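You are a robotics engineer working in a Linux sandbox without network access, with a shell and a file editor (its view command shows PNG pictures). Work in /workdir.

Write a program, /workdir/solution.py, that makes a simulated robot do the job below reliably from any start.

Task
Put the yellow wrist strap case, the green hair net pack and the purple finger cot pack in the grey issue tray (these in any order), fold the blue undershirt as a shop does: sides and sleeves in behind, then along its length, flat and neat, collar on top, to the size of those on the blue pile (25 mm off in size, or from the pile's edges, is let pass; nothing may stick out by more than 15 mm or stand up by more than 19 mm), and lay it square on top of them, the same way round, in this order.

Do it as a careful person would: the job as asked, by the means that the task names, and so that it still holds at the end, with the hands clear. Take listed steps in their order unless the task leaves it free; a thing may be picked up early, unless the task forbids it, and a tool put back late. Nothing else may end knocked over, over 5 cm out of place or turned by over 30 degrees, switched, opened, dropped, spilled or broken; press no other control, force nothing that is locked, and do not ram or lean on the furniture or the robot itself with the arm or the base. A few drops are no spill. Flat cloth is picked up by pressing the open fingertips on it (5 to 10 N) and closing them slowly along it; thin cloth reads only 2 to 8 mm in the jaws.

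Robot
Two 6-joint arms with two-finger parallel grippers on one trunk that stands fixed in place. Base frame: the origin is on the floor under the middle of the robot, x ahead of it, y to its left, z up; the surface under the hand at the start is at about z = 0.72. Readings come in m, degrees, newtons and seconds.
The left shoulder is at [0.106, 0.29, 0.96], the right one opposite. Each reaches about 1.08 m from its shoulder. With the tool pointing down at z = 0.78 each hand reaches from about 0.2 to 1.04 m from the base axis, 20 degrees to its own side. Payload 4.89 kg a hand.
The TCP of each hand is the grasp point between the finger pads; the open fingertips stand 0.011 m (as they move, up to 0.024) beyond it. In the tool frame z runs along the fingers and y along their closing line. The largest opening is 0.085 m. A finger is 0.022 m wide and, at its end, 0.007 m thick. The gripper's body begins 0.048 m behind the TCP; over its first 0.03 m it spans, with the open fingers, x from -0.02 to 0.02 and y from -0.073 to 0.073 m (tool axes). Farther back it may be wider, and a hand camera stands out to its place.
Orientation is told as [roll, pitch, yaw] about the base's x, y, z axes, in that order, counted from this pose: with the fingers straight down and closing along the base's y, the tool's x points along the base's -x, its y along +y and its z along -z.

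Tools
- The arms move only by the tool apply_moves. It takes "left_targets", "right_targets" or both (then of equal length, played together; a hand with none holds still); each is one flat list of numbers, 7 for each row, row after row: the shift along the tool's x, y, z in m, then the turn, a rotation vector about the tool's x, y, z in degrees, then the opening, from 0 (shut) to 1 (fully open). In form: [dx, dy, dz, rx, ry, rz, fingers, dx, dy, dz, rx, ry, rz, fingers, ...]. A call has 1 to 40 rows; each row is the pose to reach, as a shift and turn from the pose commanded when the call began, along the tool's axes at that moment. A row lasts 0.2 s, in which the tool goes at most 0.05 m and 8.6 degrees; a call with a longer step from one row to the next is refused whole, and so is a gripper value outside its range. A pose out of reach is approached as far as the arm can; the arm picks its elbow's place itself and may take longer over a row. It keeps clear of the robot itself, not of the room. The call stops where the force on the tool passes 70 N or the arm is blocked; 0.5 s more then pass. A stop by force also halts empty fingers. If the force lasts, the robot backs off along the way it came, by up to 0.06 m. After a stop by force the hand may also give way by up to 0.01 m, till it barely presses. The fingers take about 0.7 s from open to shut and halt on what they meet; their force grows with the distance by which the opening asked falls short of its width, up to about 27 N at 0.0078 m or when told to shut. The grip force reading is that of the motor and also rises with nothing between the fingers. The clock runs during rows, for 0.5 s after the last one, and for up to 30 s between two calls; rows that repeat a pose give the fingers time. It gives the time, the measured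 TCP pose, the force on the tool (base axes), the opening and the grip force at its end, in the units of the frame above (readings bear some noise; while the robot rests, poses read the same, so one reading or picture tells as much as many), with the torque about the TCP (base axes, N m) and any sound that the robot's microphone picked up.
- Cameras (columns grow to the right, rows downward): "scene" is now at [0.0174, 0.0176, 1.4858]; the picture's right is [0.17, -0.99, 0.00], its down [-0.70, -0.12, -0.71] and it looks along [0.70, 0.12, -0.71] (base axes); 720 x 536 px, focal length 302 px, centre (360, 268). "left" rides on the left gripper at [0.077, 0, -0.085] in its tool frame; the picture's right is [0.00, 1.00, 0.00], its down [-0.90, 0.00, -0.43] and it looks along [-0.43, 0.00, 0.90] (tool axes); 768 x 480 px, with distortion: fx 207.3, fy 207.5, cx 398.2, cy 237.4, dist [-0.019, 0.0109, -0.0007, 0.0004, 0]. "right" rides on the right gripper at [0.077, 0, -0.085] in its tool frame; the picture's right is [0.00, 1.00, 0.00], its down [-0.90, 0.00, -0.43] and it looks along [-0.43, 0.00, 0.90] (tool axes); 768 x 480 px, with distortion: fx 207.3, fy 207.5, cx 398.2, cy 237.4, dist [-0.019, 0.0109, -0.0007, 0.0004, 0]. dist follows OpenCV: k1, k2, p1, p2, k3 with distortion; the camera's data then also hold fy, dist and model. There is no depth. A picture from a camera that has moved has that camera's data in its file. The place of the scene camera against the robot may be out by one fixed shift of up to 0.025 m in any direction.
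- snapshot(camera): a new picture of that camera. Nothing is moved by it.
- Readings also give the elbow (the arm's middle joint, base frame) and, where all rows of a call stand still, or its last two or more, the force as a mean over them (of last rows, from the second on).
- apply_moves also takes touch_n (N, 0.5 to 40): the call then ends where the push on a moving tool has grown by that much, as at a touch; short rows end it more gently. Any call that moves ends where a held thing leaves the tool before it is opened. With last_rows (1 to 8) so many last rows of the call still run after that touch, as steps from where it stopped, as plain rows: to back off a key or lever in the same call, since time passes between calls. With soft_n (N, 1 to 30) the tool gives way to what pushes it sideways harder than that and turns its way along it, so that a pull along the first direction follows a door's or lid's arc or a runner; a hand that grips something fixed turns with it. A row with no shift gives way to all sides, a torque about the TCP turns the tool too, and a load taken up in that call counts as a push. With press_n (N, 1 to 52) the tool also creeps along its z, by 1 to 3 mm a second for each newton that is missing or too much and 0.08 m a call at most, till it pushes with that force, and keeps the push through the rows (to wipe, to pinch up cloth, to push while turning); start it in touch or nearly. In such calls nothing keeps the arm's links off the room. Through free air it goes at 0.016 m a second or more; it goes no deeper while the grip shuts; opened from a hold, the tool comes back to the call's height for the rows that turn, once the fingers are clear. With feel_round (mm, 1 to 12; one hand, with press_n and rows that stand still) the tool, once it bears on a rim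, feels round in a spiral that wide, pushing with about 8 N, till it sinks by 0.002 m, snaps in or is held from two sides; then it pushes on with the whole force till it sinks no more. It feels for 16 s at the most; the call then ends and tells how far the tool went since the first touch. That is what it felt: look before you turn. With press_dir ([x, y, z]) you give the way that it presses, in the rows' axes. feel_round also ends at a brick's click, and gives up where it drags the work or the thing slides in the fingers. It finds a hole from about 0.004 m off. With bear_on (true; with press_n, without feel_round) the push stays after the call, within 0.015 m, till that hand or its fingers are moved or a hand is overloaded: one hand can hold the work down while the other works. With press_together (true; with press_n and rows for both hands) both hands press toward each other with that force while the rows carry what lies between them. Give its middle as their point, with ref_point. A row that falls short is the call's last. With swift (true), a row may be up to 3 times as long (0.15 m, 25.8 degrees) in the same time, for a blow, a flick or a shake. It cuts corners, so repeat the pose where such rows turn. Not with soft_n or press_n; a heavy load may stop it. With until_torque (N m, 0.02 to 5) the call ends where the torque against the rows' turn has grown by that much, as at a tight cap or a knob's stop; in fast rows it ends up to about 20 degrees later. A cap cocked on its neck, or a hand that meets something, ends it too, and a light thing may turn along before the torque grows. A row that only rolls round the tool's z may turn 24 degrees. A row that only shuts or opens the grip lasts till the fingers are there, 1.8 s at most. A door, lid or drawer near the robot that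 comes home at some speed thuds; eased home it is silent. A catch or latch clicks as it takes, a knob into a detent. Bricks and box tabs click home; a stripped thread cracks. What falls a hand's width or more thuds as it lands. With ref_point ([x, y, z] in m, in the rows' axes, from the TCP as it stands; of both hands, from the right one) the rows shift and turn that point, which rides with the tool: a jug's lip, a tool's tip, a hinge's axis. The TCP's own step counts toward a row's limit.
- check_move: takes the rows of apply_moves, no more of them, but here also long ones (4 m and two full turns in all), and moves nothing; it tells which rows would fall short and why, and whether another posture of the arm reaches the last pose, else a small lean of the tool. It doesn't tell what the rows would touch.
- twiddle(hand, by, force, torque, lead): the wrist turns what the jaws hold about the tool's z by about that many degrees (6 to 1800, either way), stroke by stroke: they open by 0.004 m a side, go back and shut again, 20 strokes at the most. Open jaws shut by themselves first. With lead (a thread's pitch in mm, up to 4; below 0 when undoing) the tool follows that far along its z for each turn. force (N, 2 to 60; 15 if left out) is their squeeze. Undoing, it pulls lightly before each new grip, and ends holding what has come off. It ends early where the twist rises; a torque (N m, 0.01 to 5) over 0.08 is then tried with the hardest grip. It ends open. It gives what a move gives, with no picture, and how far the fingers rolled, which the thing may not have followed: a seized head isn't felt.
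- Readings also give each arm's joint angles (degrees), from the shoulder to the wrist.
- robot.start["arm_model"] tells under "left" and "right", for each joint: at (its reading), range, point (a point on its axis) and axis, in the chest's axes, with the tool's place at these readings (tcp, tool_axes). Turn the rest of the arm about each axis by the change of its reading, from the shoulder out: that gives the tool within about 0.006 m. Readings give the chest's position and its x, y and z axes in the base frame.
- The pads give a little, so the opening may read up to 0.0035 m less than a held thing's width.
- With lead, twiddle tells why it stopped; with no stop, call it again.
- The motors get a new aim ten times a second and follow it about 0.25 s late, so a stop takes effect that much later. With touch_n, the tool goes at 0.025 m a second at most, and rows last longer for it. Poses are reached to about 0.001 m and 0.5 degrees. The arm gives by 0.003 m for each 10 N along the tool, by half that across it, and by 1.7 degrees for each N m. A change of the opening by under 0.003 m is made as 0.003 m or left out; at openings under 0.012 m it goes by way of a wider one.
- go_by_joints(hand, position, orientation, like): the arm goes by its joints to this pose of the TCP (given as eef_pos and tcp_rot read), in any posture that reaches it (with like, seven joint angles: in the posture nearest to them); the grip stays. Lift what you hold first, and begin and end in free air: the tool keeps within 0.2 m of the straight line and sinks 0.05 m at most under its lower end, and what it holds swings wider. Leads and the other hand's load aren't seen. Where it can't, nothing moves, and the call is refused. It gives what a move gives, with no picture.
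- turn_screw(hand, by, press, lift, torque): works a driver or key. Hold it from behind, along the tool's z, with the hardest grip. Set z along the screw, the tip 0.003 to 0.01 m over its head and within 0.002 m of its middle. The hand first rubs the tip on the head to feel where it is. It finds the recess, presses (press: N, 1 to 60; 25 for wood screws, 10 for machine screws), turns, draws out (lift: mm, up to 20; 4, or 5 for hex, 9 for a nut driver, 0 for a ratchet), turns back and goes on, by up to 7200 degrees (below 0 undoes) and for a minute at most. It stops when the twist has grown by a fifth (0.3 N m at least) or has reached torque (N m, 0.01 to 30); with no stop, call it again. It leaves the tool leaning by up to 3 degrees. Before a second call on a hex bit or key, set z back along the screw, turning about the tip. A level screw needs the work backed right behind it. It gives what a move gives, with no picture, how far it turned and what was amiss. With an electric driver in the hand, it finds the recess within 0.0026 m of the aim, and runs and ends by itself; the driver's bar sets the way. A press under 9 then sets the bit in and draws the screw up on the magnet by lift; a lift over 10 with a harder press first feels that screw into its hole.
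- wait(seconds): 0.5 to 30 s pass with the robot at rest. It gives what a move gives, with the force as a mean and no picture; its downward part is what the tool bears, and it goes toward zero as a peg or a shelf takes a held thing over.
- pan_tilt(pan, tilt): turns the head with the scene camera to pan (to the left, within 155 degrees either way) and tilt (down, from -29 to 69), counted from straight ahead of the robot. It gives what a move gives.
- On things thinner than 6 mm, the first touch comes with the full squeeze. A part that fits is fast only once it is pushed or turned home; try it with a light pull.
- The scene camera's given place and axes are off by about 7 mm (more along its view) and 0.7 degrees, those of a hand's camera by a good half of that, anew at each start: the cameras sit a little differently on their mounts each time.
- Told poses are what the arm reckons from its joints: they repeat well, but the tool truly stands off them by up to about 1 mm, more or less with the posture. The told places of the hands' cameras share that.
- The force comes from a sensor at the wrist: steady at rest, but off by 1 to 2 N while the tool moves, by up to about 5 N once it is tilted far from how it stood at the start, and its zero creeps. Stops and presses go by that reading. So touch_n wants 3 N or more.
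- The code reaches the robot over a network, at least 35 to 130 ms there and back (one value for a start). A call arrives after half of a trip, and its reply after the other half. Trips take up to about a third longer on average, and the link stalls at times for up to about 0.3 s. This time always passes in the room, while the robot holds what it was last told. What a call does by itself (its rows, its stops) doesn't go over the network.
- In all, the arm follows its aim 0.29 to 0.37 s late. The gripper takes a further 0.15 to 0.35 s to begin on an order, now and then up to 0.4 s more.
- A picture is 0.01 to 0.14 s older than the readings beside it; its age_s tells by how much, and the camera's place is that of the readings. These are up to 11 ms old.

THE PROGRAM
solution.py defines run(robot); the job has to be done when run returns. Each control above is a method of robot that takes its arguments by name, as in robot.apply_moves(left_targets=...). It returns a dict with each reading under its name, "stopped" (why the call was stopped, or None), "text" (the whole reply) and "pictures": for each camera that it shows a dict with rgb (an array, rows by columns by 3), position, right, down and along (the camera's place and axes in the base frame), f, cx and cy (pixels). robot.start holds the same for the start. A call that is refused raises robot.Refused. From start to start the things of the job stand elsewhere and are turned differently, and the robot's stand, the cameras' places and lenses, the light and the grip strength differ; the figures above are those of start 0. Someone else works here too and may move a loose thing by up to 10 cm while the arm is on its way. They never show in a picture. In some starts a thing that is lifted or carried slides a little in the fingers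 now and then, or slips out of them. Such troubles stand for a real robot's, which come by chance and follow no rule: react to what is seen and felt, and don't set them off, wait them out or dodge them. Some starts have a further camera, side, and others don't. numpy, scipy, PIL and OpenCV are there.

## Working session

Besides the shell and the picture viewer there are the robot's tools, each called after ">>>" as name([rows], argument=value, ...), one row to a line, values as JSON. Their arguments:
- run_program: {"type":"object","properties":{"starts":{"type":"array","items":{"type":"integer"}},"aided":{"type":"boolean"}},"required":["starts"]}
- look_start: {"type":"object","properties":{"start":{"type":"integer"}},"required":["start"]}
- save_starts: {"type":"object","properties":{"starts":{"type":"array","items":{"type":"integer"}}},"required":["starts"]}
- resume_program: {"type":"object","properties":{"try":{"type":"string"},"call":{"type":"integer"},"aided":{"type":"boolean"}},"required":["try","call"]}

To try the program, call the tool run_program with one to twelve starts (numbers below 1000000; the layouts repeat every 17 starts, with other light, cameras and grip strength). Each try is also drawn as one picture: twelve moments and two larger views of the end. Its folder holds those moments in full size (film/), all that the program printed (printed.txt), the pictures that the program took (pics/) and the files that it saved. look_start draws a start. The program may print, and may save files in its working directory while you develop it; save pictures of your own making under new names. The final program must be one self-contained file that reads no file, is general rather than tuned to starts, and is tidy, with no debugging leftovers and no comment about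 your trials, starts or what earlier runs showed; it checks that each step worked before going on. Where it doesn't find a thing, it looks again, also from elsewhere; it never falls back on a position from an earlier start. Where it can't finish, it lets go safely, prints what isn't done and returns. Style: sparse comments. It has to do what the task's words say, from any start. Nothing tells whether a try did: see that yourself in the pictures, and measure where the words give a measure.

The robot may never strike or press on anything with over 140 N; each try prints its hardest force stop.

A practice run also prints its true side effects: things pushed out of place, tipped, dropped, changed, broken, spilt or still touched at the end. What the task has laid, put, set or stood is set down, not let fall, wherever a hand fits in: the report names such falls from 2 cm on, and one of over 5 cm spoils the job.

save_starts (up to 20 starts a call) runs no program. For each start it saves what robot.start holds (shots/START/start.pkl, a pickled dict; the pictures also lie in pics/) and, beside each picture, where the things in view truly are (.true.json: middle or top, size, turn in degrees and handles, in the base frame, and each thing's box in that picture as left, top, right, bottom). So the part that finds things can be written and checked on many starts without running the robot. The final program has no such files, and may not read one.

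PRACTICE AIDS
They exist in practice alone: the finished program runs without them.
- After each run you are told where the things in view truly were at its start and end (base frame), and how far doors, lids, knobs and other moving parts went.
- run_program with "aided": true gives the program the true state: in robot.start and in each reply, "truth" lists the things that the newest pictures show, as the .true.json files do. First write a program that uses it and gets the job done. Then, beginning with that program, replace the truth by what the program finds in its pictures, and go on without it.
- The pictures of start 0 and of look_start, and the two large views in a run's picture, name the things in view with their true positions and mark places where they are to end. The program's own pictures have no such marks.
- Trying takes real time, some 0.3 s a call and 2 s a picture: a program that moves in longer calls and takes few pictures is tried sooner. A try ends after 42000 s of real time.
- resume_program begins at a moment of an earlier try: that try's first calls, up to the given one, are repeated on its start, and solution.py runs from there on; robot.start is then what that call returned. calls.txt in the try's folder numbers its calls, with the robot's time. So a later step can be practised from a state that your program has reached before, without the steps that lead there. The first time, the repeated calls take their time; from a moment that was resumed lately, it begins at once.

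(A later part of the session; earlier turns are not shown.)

View /workdir/v/a.png

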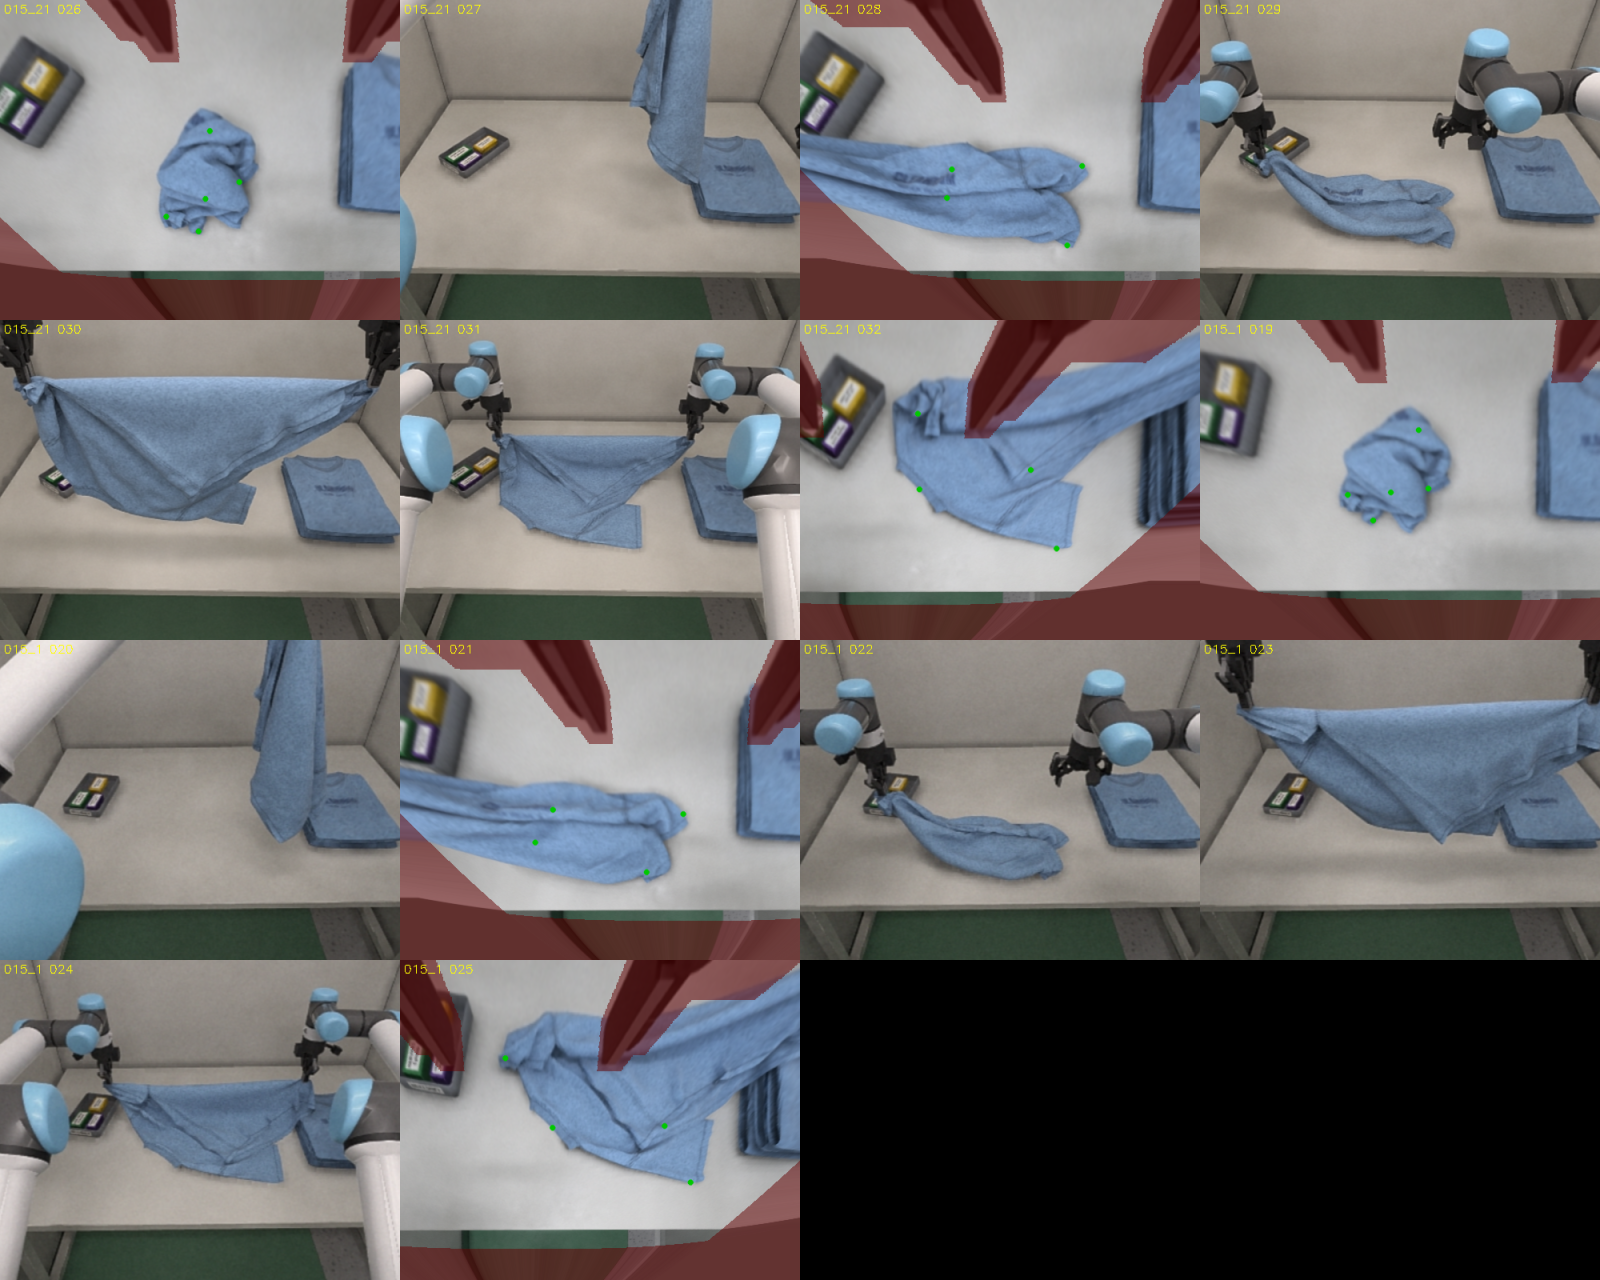

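```bash
cd /workdir && ls -la . parts dev runs && wc -l parts/* && cat mk.sh && cat parts/a_core.py
```

```text
.:
total 84
drwxr-xr-x  9 agent agent  4096 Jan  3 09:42 .
drwxr-xr-x 22 root  root   4096 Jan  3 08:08 ..
drwxr-xr-x  2 agent agent  4096 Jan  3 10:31 dev
-rw-r--r--  1 agent agent    54 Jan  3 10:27 mk.sh
drwxr-xr-x  2 agent agent  4096 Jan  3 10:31 parts
drwxr-xr-x  2 agent agent  4096 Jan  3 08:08 pics
drwxr-xr-x 22 agent agent  4096 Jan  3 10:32 runs
drwxr-xr-x 19 agent agent  4096 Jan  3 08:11 shots
-rw-r--r--  1 agent agent 44833 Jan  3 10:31 solution.py
drwxr-xr-x  3 agent agent  4096 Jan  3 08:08 start0
drwxr-xr-x  2 agent agent  4096 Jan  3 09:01 v

dev:
total 188
drwxr-xr-x 2 agent agent  4096 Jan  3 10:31 .
drwxr-xr-x 9 agent agent  4096 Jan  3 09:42 ..
-rw-r--r-- 1 agent agent  2274 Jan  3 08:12 base0.py
-rw-r--r-- 1 agent agent  1539 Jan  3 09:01 cam.py
-rw-r--r-- 1 agent agent 14421 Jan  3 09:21 cloth.py
-rw-r--r-- 1 agent agent  8886 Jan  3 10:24 core_old.py
-rw-r--r-- 1 agent agent  1798 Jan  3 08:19 e1.py
-rw-r--r-- 1 agent agent  1792 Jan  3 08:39 e2.py
-rw-r--r-- 1 agent agent   922 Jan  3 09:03 e3.py
-rw-r--r-- 1 agent agent  1292 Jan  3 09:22 e4.py
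-rw-r--r-- 1 agent agent   260 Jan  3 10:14 e5.py
-rw-r--r-- 1 agent agent  1149 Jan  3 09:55 e6.py
-rw-r--r-- 1 agent agent  5042 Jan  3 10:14 e_common.py
-rw-r--r-- 1 agent agent   197 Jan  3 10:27 f1.py
-rw-r--r-- 1 agent agent  3010 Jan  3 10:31 f2.py
-rw-r--r-- 1 agent agent 12932 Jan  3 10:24 fake.py
-rw-r--r-- 1 agent agent   294 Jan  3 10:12 fm.py
-rw-r--r-- 1 agent agent  2730 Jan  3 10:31 g0.py
-rw-r--r-- 1 agent agent  9467 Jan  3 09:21 jit.py
-rw-r--r-- 1 agent agent  1896 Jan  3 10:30 lib.py
-rw-r--r-- 1 agent agent   271 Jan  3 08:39 load.py
-rw-r--r-- 1 agent agent   520 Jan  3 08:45 load1.txt
-rw-r--r-- 1 agent agent   520 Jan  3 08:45 load2.txt
-rw-r--r-- 1 agent agent   709 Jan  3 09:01 mont.py
-rw-r--r-- 1 agent agent  1204 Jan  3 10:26 p1.py
-rw-r--r-- 1 agent agent   711 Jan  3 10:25 p2.py
-rw-r--r-- 1 agent agent   487 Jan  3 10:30 p3.py
-rw-r--r-- 1 agent agent  1564 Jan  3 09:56 pr.py
-rw-r--r-- 1 agent agent   343 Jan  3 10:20 rv.py
-rw-r--r-- 1 agent agent  1149 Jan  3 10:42 sh.py
-rw-r--r-- 1 agent agent  1340 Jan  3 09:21 t1.py
-rw-r--r-- 1 agent agent   137 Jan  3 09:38 two.sh
-rw-r--r-- 1 agent agent  2133 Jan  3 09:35 x1.py
-rw-r--r-- 1 agent agent  1489 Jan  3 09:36 x2.py
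-rw-r--r-- 1 agent agent  1090 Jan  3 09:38 x3.py
-rw-r--r-- 1 agent agent  1166 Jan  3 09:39 x4.py

parts:
total 56
drwxr-xr-x 2 agent agent  4096 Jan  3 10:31 .
drwxr-xr-x 9 agent agent  4096 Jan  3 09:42 ..
-rw-r--r-- 1 agent agent 11413 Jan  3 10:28 a_core.py
-rw-r--r-- 1 agent agent 13772 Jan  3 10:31 b_see.py
-rw-r--r-- 1 agent agent 10639 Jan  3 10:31 d_bench.py
-rw-r--r-- 1 agent agent  3070 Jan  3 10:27 dbg.py
-rw-r--r-- 1 agent agent  2929 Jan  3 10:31 e_cloth.py

runs:
total 88
drwxr-xr-x 22 agent agent 4096 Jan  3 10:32 .
drwxr-xr-x  9 agent agent 4096 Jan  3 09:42 ..
drwxr-xr-x  4 agent agent 4096 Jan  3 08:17 002_start0
drwxr-xr-x  4 agent agent 4096 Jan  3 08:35 003_start10
drwxr-xr-x  4 agent agent 4096 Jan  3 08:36 003_start11
drwxr-xr-x  4 agent agent 4096 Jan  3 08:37 003_start4
drwxr-xr-x  4 agent agent 4096 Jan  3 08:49 004_start10
drwxr-xr-x  4 agent agent 4096 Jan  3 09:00 004_start4
drwxr-xr-x  4 agent agent 4096 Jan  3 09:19 005_start4
drwxr-xr-x  4 agent agent 4096 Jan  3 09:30 006_start4
drwxr-xr-x  4 agent agent 4096 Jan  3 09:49 007_start4
drwxr-xr-x  4 agent agent 4096 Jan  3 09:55 008_start4
drwxr-xr-x  4 agent agent 4096 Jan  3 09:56 009_start4
drwxr-xr-x  4 agent agent 4096 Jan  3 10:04 010_start4
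drwxr-xr-x  4 agent agent 4096 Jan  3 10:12 011_start4
drwxr-xr-x  4 agent agent 4096 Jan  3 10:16 012_start4
drwxr-xr-x  4 agent agent 4096 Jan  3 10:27 013_start0
drwxr-xr-x  4 agent agent 4096 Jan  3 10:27 013_start7
drwxr-xr-x  4 agent agent 4096 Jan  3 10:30 014_start0
drwxr-xr-x  4 agent agent 4096 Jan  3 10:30 014_start7
drwxr-xr-x  4 agent agent 4096 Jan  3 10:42 015_start1
drwxr-xr-x  4 agent agent 4096 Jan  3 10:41 015_start21
  269 parts/a_core.py
  268 parts/b_see.py
  227 parts/d_bench.py
   44 parts/dbg.py
   67 parts/e_cloth.py
  875 total
cat parts/?_*.py parts/dbg.py dev/$1.py > solution.py
import math

import cv2
import numpy as np
from scipy import ndimage, optimize
from scipy.spatial import cKDTree
from scipy.spatial.distance import cdist
from scipy.spatial.transform import Rotation

HANDS = ("left", "right")
SIDE = {"left": 1, "right": -1}
OTHER = {"left": "right", "right": "left"}
UP = np.array([0.0, 0.0, 1.0])
SPAN = np.array([-1.0, 1.0])
TOOL_DOWN = np.diag([-1.0, 1.0, -1.0])
JAW = 0.085
TABLE_HEIGHT = 0.72
UPPER_ARM, FOREARM, WRIST_OFFSET, WRIST_LINK, TOOL_LINK = 0.425, 0.392, 0.134, 0.1, 0.242


class Trouble(Exception):
    pass


# ---------------------------------------------------------------- geometry

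def norm(v):
    return float(np.linalg.norm(v))


def unit(v):
    return np.asarray(v, float) / max(norm(v), 1e-9)


def heading(v):
    return math.degrees(math.atan2(v[1], v[0]))


def direction(degrees):
    return np.array([math.cos(math.radians(degrees)), math.sin(math.radians(degrees))])


def across(v):
    return np.array([-v[1], v[0]])


def wrap(angle, period=360.0):
    return (angle + period / 2) % period - period / 2


def at(xy, z):
    return np.array([xy[0], xy[1], z], float)


def turn(axis, degrees):
    return Rotation.from_rotvec(unit(axis) * degrees, degrees=True).as_matrix()


def tool(yaw=0.0, lean=0.0):
    """Fingers down, then tipped by `lean` toward the heading `yaw`; the jaws close across it."""
    return turn(UP, yaw) @ turn([0, 1, 0], -lean) @ TOOL_DOWN


def tip_drop(axes, width):
    """How far the lowest point of the fingers lies under the TCP."""
    reach = 0.0245 - 0.057 + math.sqrt(0.057 ** 2 - (width / 2 - 0.005) ** 2)
    return reach * -axes[2, 2] + 0.011 * abs(axes[2, 0]) + width / 2 * abs(axes[2, 1])


# ---------------------------------------------------------------- arms

class Pose:
    def __init__(self, p, axes, width):
        self.p, self.axes, self.width = np.array(p, float), axes, width

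    def but(self, p=None, axes=None, width=None, by=0.0):
        return Pose(np.add(self.p if p is None else p, by),
                    self.axes if axes is None else axes,
                    self.width if width is None else width)

    def turn_to(self, other):
        return Rotation.from_matrix(self.axes.T @ other.axes).as_rotvec(degrees=True)

    def toward(self, other, f, spin):
        return Pose(self.p + (other.p - self.p) * f, self.axes @ turn(spin, norm(spin) * f),
                    self.width + (other.width - self.width) * f)


class Arms:
    """Queues rows for both hands, in the table's frame: x from its front edge, z from its top."""

    def __init__(self, robot):
        self.robot = robot
        self.reading = robot.start
        self.queue = {h: [] for h in HANDS}
        self.wall = math.inf
        self.set_frame(UP * TABLE_HEIGHT, np.eye(3))

    def set_frame(self, origin, frame):
        self.origin, self.frame = origin, frame
        chest = np.array(self.reading["chest position"])
        self.base = {h: self.local(chest + [0.06, 0.42 * SIDE[h], 0.0]) for h in HANDS}
        self.sent = {h: self.measured(h) for h in HANDS}

    def local(self, point):
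        return (np.asarray(point) - self.origin) @ self.frame

    def measured(self, hand):
        axes = Rotation.from_euler("xyz", self.reading[hand + "_tcp_rot"], degrees=True).as_matrix()
        return Pose(self.local(self.reading[hand + "_eef_pos"]), self.frame.T @ axes @ TOOL_DOWN,
                    min(self.width(hand), JAW))

    def width(self, hand):
        return self.reading[hand + "_gripper_width"]

    def force(self, hand):
        return self.reading[hand + "_wrist_force"] @ self.frame

    def pose(self, hand):
        return self.queue[hand][-1] if self.queue[hand] else self.sent[hand]

    def bearing(self, hand, xy):
        """Heading of the arm's plane when the hand stands over xy."""
        v = np.asarray(xy)[:2] - self.base[hand][:2]
        return heading(v) + SIDE[hand] * math.degrees(math.asin(min(1.0, WRIST_OFFSET / norm(v))))

    def links(self, hand, p, axes):
        """The arm's joints from the shoulder to the TCP, or None if the pose is out of reach."""
        base, side, z = self.base[hand], SIDE[hand], axes[:, 2]
        wrist = p - TOOL_LINK * z
        if norm((wrist - base)[:2]) < 0.2:
            return None
        out = at(direction(self.bearing(hand, wrist)), 0)
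        pitch = at(across(out), 0)
        if abs(z @ pitch) > 0.94:
            return None
        link = unit(np.cross(z, pitch))
        knuckle = wrist - WRIST_LINK * link
        r, h = (knuckle - base) @ out, knuckle[2] - base[2]
        cos = (r * r + h * h - UPPER_ARM ** 2 - FOREARM ** 2) / (2 * UPPER_ARM * FOREARM)
        if not -0.88 < cos < 0.975:
            return None
        bend = math.acos(cos)
        lift = math.atan2(r, h) - math.atan2(FOREARM * math.sin(bend), UPPER_ARM + FOREARM * cos)
        nod = math.degrees(lift + bend + math.atan2(link[2], link @ out))
        if not (-1.6 < lift < 1.9 and -60 < nod < 268 and axes[:, 0] @ link < 0.985):
            return None
        elbow = base + UPPER_ARM * (out * math.sin(lift) + UP * math.cos(lift))
        inward = -side * WRIST_OFFSET * pitch
        return np.array([base, base + inward, elbow + inward, elbow, knuckle - inward, knuckle, wrist, p])

    def roll(self, hand, pose):
        z = pose.axes[:, 2]
        link = np.cross(z, at(direction(self.bearing(hand, pose.p - TOOL_LINK * z) + 90), 0))
        return heading([-pose.axes[:, 0] @ link, pose.axes[:, 1] @ link])

    def reaches(self, hand, pose):
        balls = self.balls(hand, pose)
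        return balls is not None and self.wall_gap(balls) > 0.02

    def wall_gap(self, balls):
        generous = 0.02 * (np.arange(len(balls)) < 50)
        return self.wall - (balls[:, 1] + balls[:, 3] - generous).max()

    def balls(self, hand, pose):
        """The arm as a chain of balls (x, y, z, radius), or None if the pose is out of reach."""
        links = self.links(hand, pose.p, pose.axes)
        if links is None:
            return None
        base, shoulder, upper, elbow, fore, knuckle, wrist, _ = links
        beyond = lambda a, b: a + 0.028 * unit(a - b)
        on_tool = lambda *v: pose.p + pose.axes @ v
        half = 0.035 + pose.width / 5
        starts, ends, radii = map(np.array, zip(
            (base, beyond(shoulder, base), 0.06), (shoulder, upper, 0.058), (beyond(upper, elbow), elbow, 0.06),
            (elbow, fore, 0.042), (beyond(fore, knuckle), knuckle, 0.042), (beyond(knuckle, wrist), wrist, 0.042),
            (on_tool(0, 0, -0.27), on_tool(0, 0, -0.1), 0.042),
            (on_tool(0.04, 0, -0.12), on_tool(0.08, 0, -0.095), 0.022),
            (on_tool(0, -half, -0.075), on_tool(0, half, -0.075), 0.024),
            (on_tool(0, 0, -0.05), on_tool(0, 0, 0.01), 0.015)))
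        return np.c_[np.linspace(starts, ends, 10, axis=1).reshape(-1, 3), np.repeat(radii, 10)]

    def gap(self, poses):
        """Free space between the arms and to the wall; negative also if a pose is out of reach."""
        a, b = (self.balls(h, poses[h]) for h in HANDS)
        if a is None or b is None:
            return -1.0
        return min((cdist(a[:, :3], b[:, :3]) - a[:, 3:] - b[:, 3]).min(), self.wall_gap(a), self.wall_gap(b))

    def go(self, goals, speed=0.5, rows=1):
        """Queues straight moves that begin and end together."""
        if len(goals) > 1:
            self.level()
        spins = {}
        for hand, goal in goals.items():
            start = self.pose(hand)
            spins[hand] = start.turn_to(goal)
            if abs(self.roll(hand, goal) - self.roll(hand, start) - spins[hand][2]) > 180:
                spins[hand] -= 360 * unit(spins[hand])
            rows = max(rows, math.ceil(norm(goal.p - start.p) / (0.2 * speed)),
                       math.ceil(norm(spins[hand]) / (8.4 if speed < 0.25 else 20)))
        for hand, goal in goals.items():
            start = self.pose(hand)
            self.queue[hand] += [start.toward(goal, (i + 1) / rows, spins[hand]) for i in range(rows)]

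    def move(self, hand, p=None, axes=None, width=None, by=0.0, speed=0.5, rows=1):
        self.go({hand: self.pose(hand).but(p, axes, width, by)}, speed, rows)

    def clearance(self):
        """The least gap between the arms over the queued rows."""
        return min((self.gap({h: (self.queue[h][row:] + [self.pose(h)])[0] for h in HANDS})
                    for row in range(max(map(len, self.queue.values())))), default=1.0)

    def travel(self, goals, speed=0.6):
        """Queues a way through free air on which the arms keep apart."""
        self.level()
        before, best = self.queue, (-math.inf, None)
        singly = [{h: goal} for h, goal in goals.items()]
        upright = {}
        for hand, goal in goals.items():
            middle = (self.pose(hand).p + goal.p) / 2
            out = (middle - self.base[hand])[:2]
            middle = at(self.base[hand][:2] + unit(out) * np.clip(norm(out), 0.5, 0.75), max(middle[2], 0.2))
            upright[hand] = Pose(middle, tool(self.bearing(hand, middle)), goal.width)
        for way in ([goals], singly, singly[::-1], [upright, goals], [upright] + singly, [upright] + singly[::-1]):
            self.queue = {h: list(rows) for h, rows in before.items()}
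            for leg in way:
                self.go(leg, speed)
                self.level()
            best = max(best, (self.clearance(), self.queue), key=lambda b: b[0])
            if best[0] > min(0.03, self.gap(self.sent), self.gap({h: self.pose(h) for h in HANDS})) - 0.002:
                break
        self.queue = best[1]

    def level(self, extra=0):
        count = max(map(len, self.queue.values())) + extra
        for hand in HANDS:
            self.queue[hand] += [self.pose(hand)] * (count - len(self.queue[hand]))

    def play(self, **options):
        """Runs the queued rows; gives the reason if they were stopped."""
        hands = [h for h in HANDS if self.queue[h]]
        self.level()
        clearance, queue, self.queue = self.clearance(), self.queue, {h: [] for h in HANDS}
        if clearance < min(0.01, self.gap(self.sent) - 0.002):
            raise Trouble("a move is out of reach or brings the arms too close together")
        for first in range(0, len(queue["left"]), 40):
            call, swift = dict(options), False
            for hand in hands:
                start, poses = self.sent[hand], queue[hand][first:first + 40]
                call[hand + "_targets"] = [
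                    float(x) for q in poses
                    for x in (*(start.axes.T @ (q.p - start.p)), *start.turn_to(q), np.clip(q.width / JAW, 0, 1))]
                swift |= any(norm(b.p - a.p) > 0.0495 or norm(a.turn_to(b)) > 8.5
                             for a, b in zip([start] + poses, poses))
            if swift:
                call["swift"] = True
            self.reading = self.robot.apply_moves(**call)
            stopped = self.reading["stopped"]
            for hand in hands:
                aim, real = queue[hand][first:first + 40][-1], self.measured(hand)
                if norm(aim.turn_to(real)) > 4:
                    aim = real.but(width=aim.width)
                elif stopped or "press_n" in options or norm(aim.p - real.p) > 0.02:
                    aim = aim.but(real.p)
                self.sent[hand] = aim
            if stopped:
                return stopped
        return None
```

```bash
cd /workdir && cat parts/b_see.py
```

```text
# ---------------------------------------------------------------- pictures

# Ranges of ln(B/R) and of ln(G/sqrt(RB)) after white balance.
HUES = {
    "blue": ((0.25, 1.3), (-0.16, 0.2)),
    "yellow": ((-9.0, -0.55), (0.05, 9.0)),
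    "green": ((-0.4, 9.0), (0.24, 9.0)),
    "purple": ((0.0, 9.0), (-9.0, -0.22)),
}
PACKS = ("yellow", "green", "purple")
PACK_HEIGHT, TRAY_HEIGHT, TRAY_FLOOR = 0.028, 0.035, 0.004
CUBE = np.array([[x, y, z] for z in (1, -1) for x, y in ((-1, 1), (-1, -1), (1, -1), (1, 1))], float)
BALL = np.vstack([CUBE / 3 ** 0.5, np.eye(3), -np.eye(3)]) * 1.2


def disc(radius):
    return cv2.getStructuringElement(cv2.MORPH_ELLIPSE, (2 * radius + 1,) * 2)


def grown(mask, radius):
    return cv2.dilate(mask.astype(np.uint8), disc(radius)) > 0


def opened(mask, radius):
    return cv2.morphologyEx(mask.astype(np.uint8), cv2.MORPH_OPEN, disc(radius)) > 0


def blobs(mask, least):
    """The connected parts of at least that many pixels, the largest first."""
    count, labels, stats, _ = cv2.connectedComponentsWithStats(mask.astype(np.uint8))
    order = sorted(range(1, count), key=lambda i: -stats[i, cv2.CC_STAT_AREA])
    return [labels == i for i in order if stats[i, cv2.CC_STAT_AREA] >= least]


def border(mask):
    contours, _ = cv2.findContours(mask.astype(np.uint8), cv2.RETR_EXTERNAL, cv2.CHAIN_APPROX_NONE)
    return max(contours, key=cv2.contourArea)[:, 0]


def hull(points):
    return points[cv2.convexHull(points.astype(np.float32), returnPoints=False)[:, 0]]


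def outside(polygon, points):
    """How far the points lie outside a convex, counter-clockwise polygon."""
    sides = np.roll(polygon, -1, axis=0) - polygon
    normals = sides[:, ::-1] * [1, -1] / np.linalg.norm(sides, axis=1, keepdims=True).clip(1e-9)
    return (points @ normals.T - (polygon * normals).sum(axis=1)).max(axis=-1)


class Box:
    """Stands on the table; its length runs along the heading `yaw`."""

    def __init__(self, x, y, yaw, length, width, height):
        self.xy, self.yaw, self.length, self.width, self.height = np.array([x, y]), yaw, length, width, height

    @classmethod
    def around(cls, points, height):
        (x, y), (a, b), yaw = cv2.minAreaRect((points * 1000).astype(np.float32))
        return cls(x / 1000, y / 1000, wrap(yaw + 90 * (b > a), 180), max(a, b) / 1000, min(a, b) / 1000, height)

    def point(self, along, aside):
        return self.xy + along * direction(self.yaw) + aside * direction(self.yaw + 90)

    def corners(self):
        return np.array([self.point(a * self.length / 2, b * self.width / 2) for a, b, _ in CUBE[:4]])

    def outside(self, points):
        return outside(self.corners(), np.asarray(points)[..., :2])

    def shadow(self, eye):
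        """What the box hides of the table from that eye."""
        foot = self.corners()
        return hull(np.vstack([foot, eye[:2] + (foot - eye[:2]) * eye[2] / (eye[2] - self.height)]))


class Camera:
    """A picture and the place it was taken from; `shift` corrects that place along the camera's axes."""

    def __init__(self, arms, name, picture, shift=(0.0, 0.0, 0.0)):
        self.arms, self.name, self.picture = arms, name, picture
        self.rgb = cv2.GaussianBlur(np.float32(picture["rgb"]), (0, 0), 0.6) + 2
        self.axes = np.array([picture[k] for k in ("right", "down", "along")]) @ arms.frame
        self.eye = arms.local(picture["position"]) + shift @ self.axes

    def project(self, points):
        c = self.picture
        q = (points - np.float32(self.eye)) @ np.float32(self.axes.T)
        x, y = (np.clip(q[..., i] / q[..., 2].clip(0.003), -6, 6) for i in (0, 1))
        k1, k2, p1, p2, k3 = [0.0] * 5 if c.get("dist") is None else c["dist"]
        r = np.minimum(x * x + y * y, 6)
        x, y = x * k + 2 * p1 * x * y + p2 * (r + 2 * x * x), y * k + 2 * p2 * x * y + p1 * (r + 2 * y * y)
        return np.stack([c["f"] * x + c["cx"], (c.get("fy") or c["f"]) * y + c["cy"]], -1).astype(np.float32)

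    def mount_error(self):
        """The shift that makes the outline of the hand's own open fingertips fit its picture."""
        pose = self.arms.measured(self.name)
        half, tip = pose.width / 2, tip_drop(TOOL_DOWN, pose.width)
        pad = np.array([[0.011, half + 0.007, tip], [0.011, half, tip], [-0.011, half, tip],
                        [-0.011, half, tip - 0.035]])
        rim = np.linspace(pad[:-1], pad[1:], 8, axis=1)[:, 1:-1]
        rim = pose.p + np.vstack([rim, rim * [1, -1, 1]]) @ pose.axes.T
        sides = self.project(rim[:, -1]) - self.project(rim[:, 0])
        normals = np.array([across(unit(v)) * (1 if i < 3 else -1) for i, v in enumerate(sides)])
        slope = np.dstack(np.gradient(cv2.GaussianBlur(np.sqrt(self.rgb.max(axis=2)), (0, 0), 1.2))[::-1])
        best = np.zeros(3)
        for step in (0.0015, 0.0003):
            shifts = best + np.mgrid[-7:8, -7:8, -7:8].reshape(3, -1).T * step
            pixels = self.project(rim.reshape(-1, 3) - (shifts @ self.axes)[:, None])
            rise = cv2.remap(slope, pixels, None, cv2.INTER_LINEAR) * np.repeat(normals, rim.shape[1], axis=0)
            best = shifts[rise.sum(axis=(1, 2)).argmax()]
        return best

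    def robot_mask(self):
        mask = np.zeros(self.rgb.shape[:2], np.uint8)
        solids = []
        for hand in HANDS:
            pose = self.arms.measured(hand)
            half, tip = pose.width / 2, tip_drop(TOOL_DOWN, pose.width)
            slack = 0.0 if hand == self.name else 0.008 if self.name in HANDS else 0.03
            for side in (1, -1):
                for middle, size in (([0, half + 0.005, tip - 0.019], [0.0125, 0.007, 0.021]),
                                     ([0, half + 0.011, tip - 0.027], [0.011, 0.008, 0.02]),
                                     ([0, half + 0.018, tip - 0.056], [0.018, 0.017, 0.019]),
                                     ([0, half * 0.7 + 0.022, tip - 0.08], [0.02, 0.03, 0.016]),
                                     ([0, 0.015, -0.08], [0.034, 0.025, 0.012])):
                    corners = np.multiply(middle, [1, side, 1]) + CUBE * np.add(size, slack)
                    solids.append(pose.p + corners @ pose.axes.T)
            balls = self.arms.balls(hand, pose)
            for ball in [] if balls is None else balls[:60 if hand == self.name else 90]:
                solids.append(ball[:3] + BALL * (ball[3] + slack))
        for solid in solids:
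            if (solid.mean(axis=0) - self.eye) @ self.axes[2] > 0.01:
                cv2.fillConvexPoly(mask, hull(self.project(solid)).astype(np.int32), 1)
        return mask


class View:
    """A picture, redrawn as a map of the table."""

    def __init__(self, camera, x=(-0.1, 0.76), y=(-1.0, 0.8), step=0.002):
        self.camera, self.eye, self.step = camera, camera.eye, step
        self.corner = np.array([x[0], y[0]])
        self.grid = np.stack(np.meshgrid(np.arange(*x, step), np.arange(*y, step)), -1).astype(np.float32)
        pixels = camera.project(np.insert(self.grid, 2, 0.0, axis=2))
        self.seen = cv2.remap(1 - camera.robot_mask(), pixels, None, cv2.INTER_NEAREST) > 0
        rgb = cv2.remap(camera.rgb, pixels, None, cv2.INTER_LINEAR, borderMode=cv2.BORDER_REPLICATE)
        bright = rgb[::4, ::4][self.seen[::4, ::4]]
        if len(bright) < 100:
            raise Trouble(f"the {camera.name} camera does not see the table")
        bright = bright[bright.min(axis=1) >= np.percentile(bright.min(axis=1), 65)]
        self.rgb = rgb / np.median(bright, axis=0)
        red, green, blue = cv2.split(np.log(cv2.GaussianBlur(self.rgb, (0, 0), 0.7)))
        self.cool, self.verdant = blue - red, green - (red + blue) / 2
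        self.light = self.rgb.mean(axis=2)

    def mask(self, colour):
        (a, b), (c, d) = HUES[colour]
        return self.seen & (a < self.cool) & (self.cool < b) & (c < self.verdant) & (self.verdant < d) & (self.light > 0.1)

    def sample(self, image, points):
        cells = (np.asarray(points) - self.corner) / self.step
        return ndimage.map_coordinates(np.float32(image), np.moveaxis(cells[..., ::-1], -1, 0), order=1)

    def behind(self, xy, height):
        """Where on the map a point at that height shows."""
        return self.eye[:2] + (xy - self.eye[:2]) / (1 - height / self.eye[2])

    def before(self, xy, height):
        return self.eye[:2] + (xy - self.eye[:2]) * (1 - height / self.eye[2])

    def outline(self, mask):
        """The mask's border on the table, and where it is a true edge of the thing."""
        cells = border(mask)
        return self.corner + cells * self.step, ~grown(~self.seen, 2)[cells[:, 1], cells[:, 0]]

    def covered_by(self, box, margin):
        return outside(box.shadow(self.eye), self.grid) < margin

    def fit_box(self, mask, height, like=None):
        """The box whose outline the mask shows, and the misfit; `like` fixes its size."""
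        solid = cv2.fillConvexPoly(np.zeros(mask.shape, np.uint8), hull(np.argwhere(mask)[:, ::-1]), 1)
        points, true = self.outline((solid > 0) & self.seen)
        if true.mean() < (0.5 if like else 0.85):
            return None, math.inf
        guess = Box.around(self.before(points, height / 2), height)
        size = [like.length, like.width] if like else []

        def misfit(values):
            return outside(Box(*values, *size, height).shadow(self.eye), points[true][::2]) + self.step / 2

        fit = min((optimize.least_squares(misfit, start, loss="soft_l1", f_scale=0.002,
                                          x_scale=[1, 1, 1000, 1, 1][:len(start)], max_nfev=30)
                   for start in ([*guess.xy, guess.yaw + spin, guess.length, guess.width][:5 - len(size)]
                                 for spin in (0, 45, 90, -45))), key=lambda fit: fit.cost)
        return Box.around(Box(*fit.x, *size, height).corners(), height), float(np.abs(fit.fun).mean())

    def sharpen(self, box, image, reach):
        """Moves each side of the box's top to where the image rises most steeply outward."""
        offsets, fits = np.arange(-reach, reach, 0.0005), []
        for yaw in box.yaw + np.arange(-5, 5.1, 0.5):
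            strength, ends = 0.0, []
            for k, (size, span) in enumerate([(box.length, box.width), (box.width, box.length)] * 2):
                normal = direction(yaw + 90 * k)
                side = box.xy + np.linspace(-0.4, 0.4, 25)[:, None] * span * across(normal)
                points = self.behind(side + (size / 2 + offsets)[:, None, None] * normal, box.height)
                rise = ndimage.gaussian_filter1d(self.sample(image, points), 2, axis=0, order=1)
                rise = (rise * (self.sample(self.seen, points).min(axis=0) > 0.5)).mean(axis=1) - 1e-6 * np.abs(offsets)
                strength += rise.max()
                ends.append(size / 2 + offsets[rise.argmax()])
            xy = box.xy + (direction(yaw) * (ends[0] - ends[2]) + direction(yaw + 90) * (ends[1] - ends[3])) / 2
            fits.append((strength, Box(*xy, yaw, ends[0] + ends[2], ends[1] + ends[3], box.height)))
        return max(fits, key=lambda fit: fit[0])[1]


def find_edge(view, headings):
    """A table's edge: its strength, the heading of its inward normal and its offset along that."""
    things = grown(opened(view.mask("blue"), 2), 8)
    level = cv2.GaussianBlur(np.where(view.seen & ~things, view.rgb.min(axis=2), np.nan), (0, 0), 1.2)
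    slope = np.nan_to_num(np.stack(np.gradient(level)[::-1], -1))
    strong = np.linalg.norm(slope, axis=2) > 0.006
    points, slope = view.grid[strong], slope[strong]
    best = (0.0, None, None)
    for angle in headings:
        depth, rise = points @ direction(angle), slope @ direction(angle)
        votes = ndimage.gaussian_filter1d(np.histogram(depth, 2000, (-1, 1), weights=rise)[0], 3)
        best = max(best, (votes.max(), angle, votes.argmax() / 1000 - 0.9995), key=lambda b: b[0])
    return best


def find_pack(view, colour):
    mask = view.mask(colour) & (view.grid[..., 0] > (0.007 if colour == "green" else -0.05))
    for blob in blobs(grown(mask, 2), 0.0008 / view.step ** 2)[:3]:
        box, misfit = view.fit_box(blob & mask, PACK_HEIGHT)
        if misfit < 0.003 and 0.055 < box.length < 0.11 and 0.018 < box.width < 0.068:
            return box
    return None


def find_tray(view, like=None):
    table = cv2.medianBlur(np.uint8(np.where(view.seen & (view.grid[..., 0] > 0), view.light, 1).clip(0, 2) * 120), 151)
    dark = view.seen & (view.light * 120 < 0.6 * table) & (view.grid[..., 0] > 0.01)
    for colour in HUES:
        dark &= ~grown(opened(view.mask(colour), 2), 8 if colour == "blue" else 2) & ~view.mask(colour)
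    dark = opened(dark, 1)
    for blob in blobs(grown(dark, 3), 1500)[:5]:
        box, misfit = view.fit_box(blob & dark, TRAY_HEIGHT, like)
        if misfit < 0.006 and 0.17 < box.length < 0.26 and 0.11 < box.width < 0.18:
            return view.sharpen(box, np.log(np.minimum(view.rgb.max(axis=2), 0.85)), 0.02)
    return None


def find_pile(view, height):
    """The pile's top shirt, headed toward its collar."""
    fits = [view.fit_box(grown(blob, 4) & view.mask("blue"), height)
            for blob in blobs(opened(ndimage.binary_fill_holes(view.mask("blue")), 8), 10000)]
    box, misfit = min(fits + [(None, math.inf)], key=lambda fit: fit[1])
    if misfit > 0.004:
        return None
    rough = np.abs(ndimage.gaussian_laplace(view.light, 1.5))
    patch = np.mgrid[0.012:0.06:0.002, -0.06:0.06:0.002].reshape(2, -1).T
    ends = np.array([[box.point(end * (box.length / 2 - a), b) for a, b in patch] for end in (1, -1)])
    marks = view.sample(rough, view.behind(ends, height)).mean(axis=1)
    box.yaw = wrap(box.yaw + 180 * marks.argmax())
    return box
```

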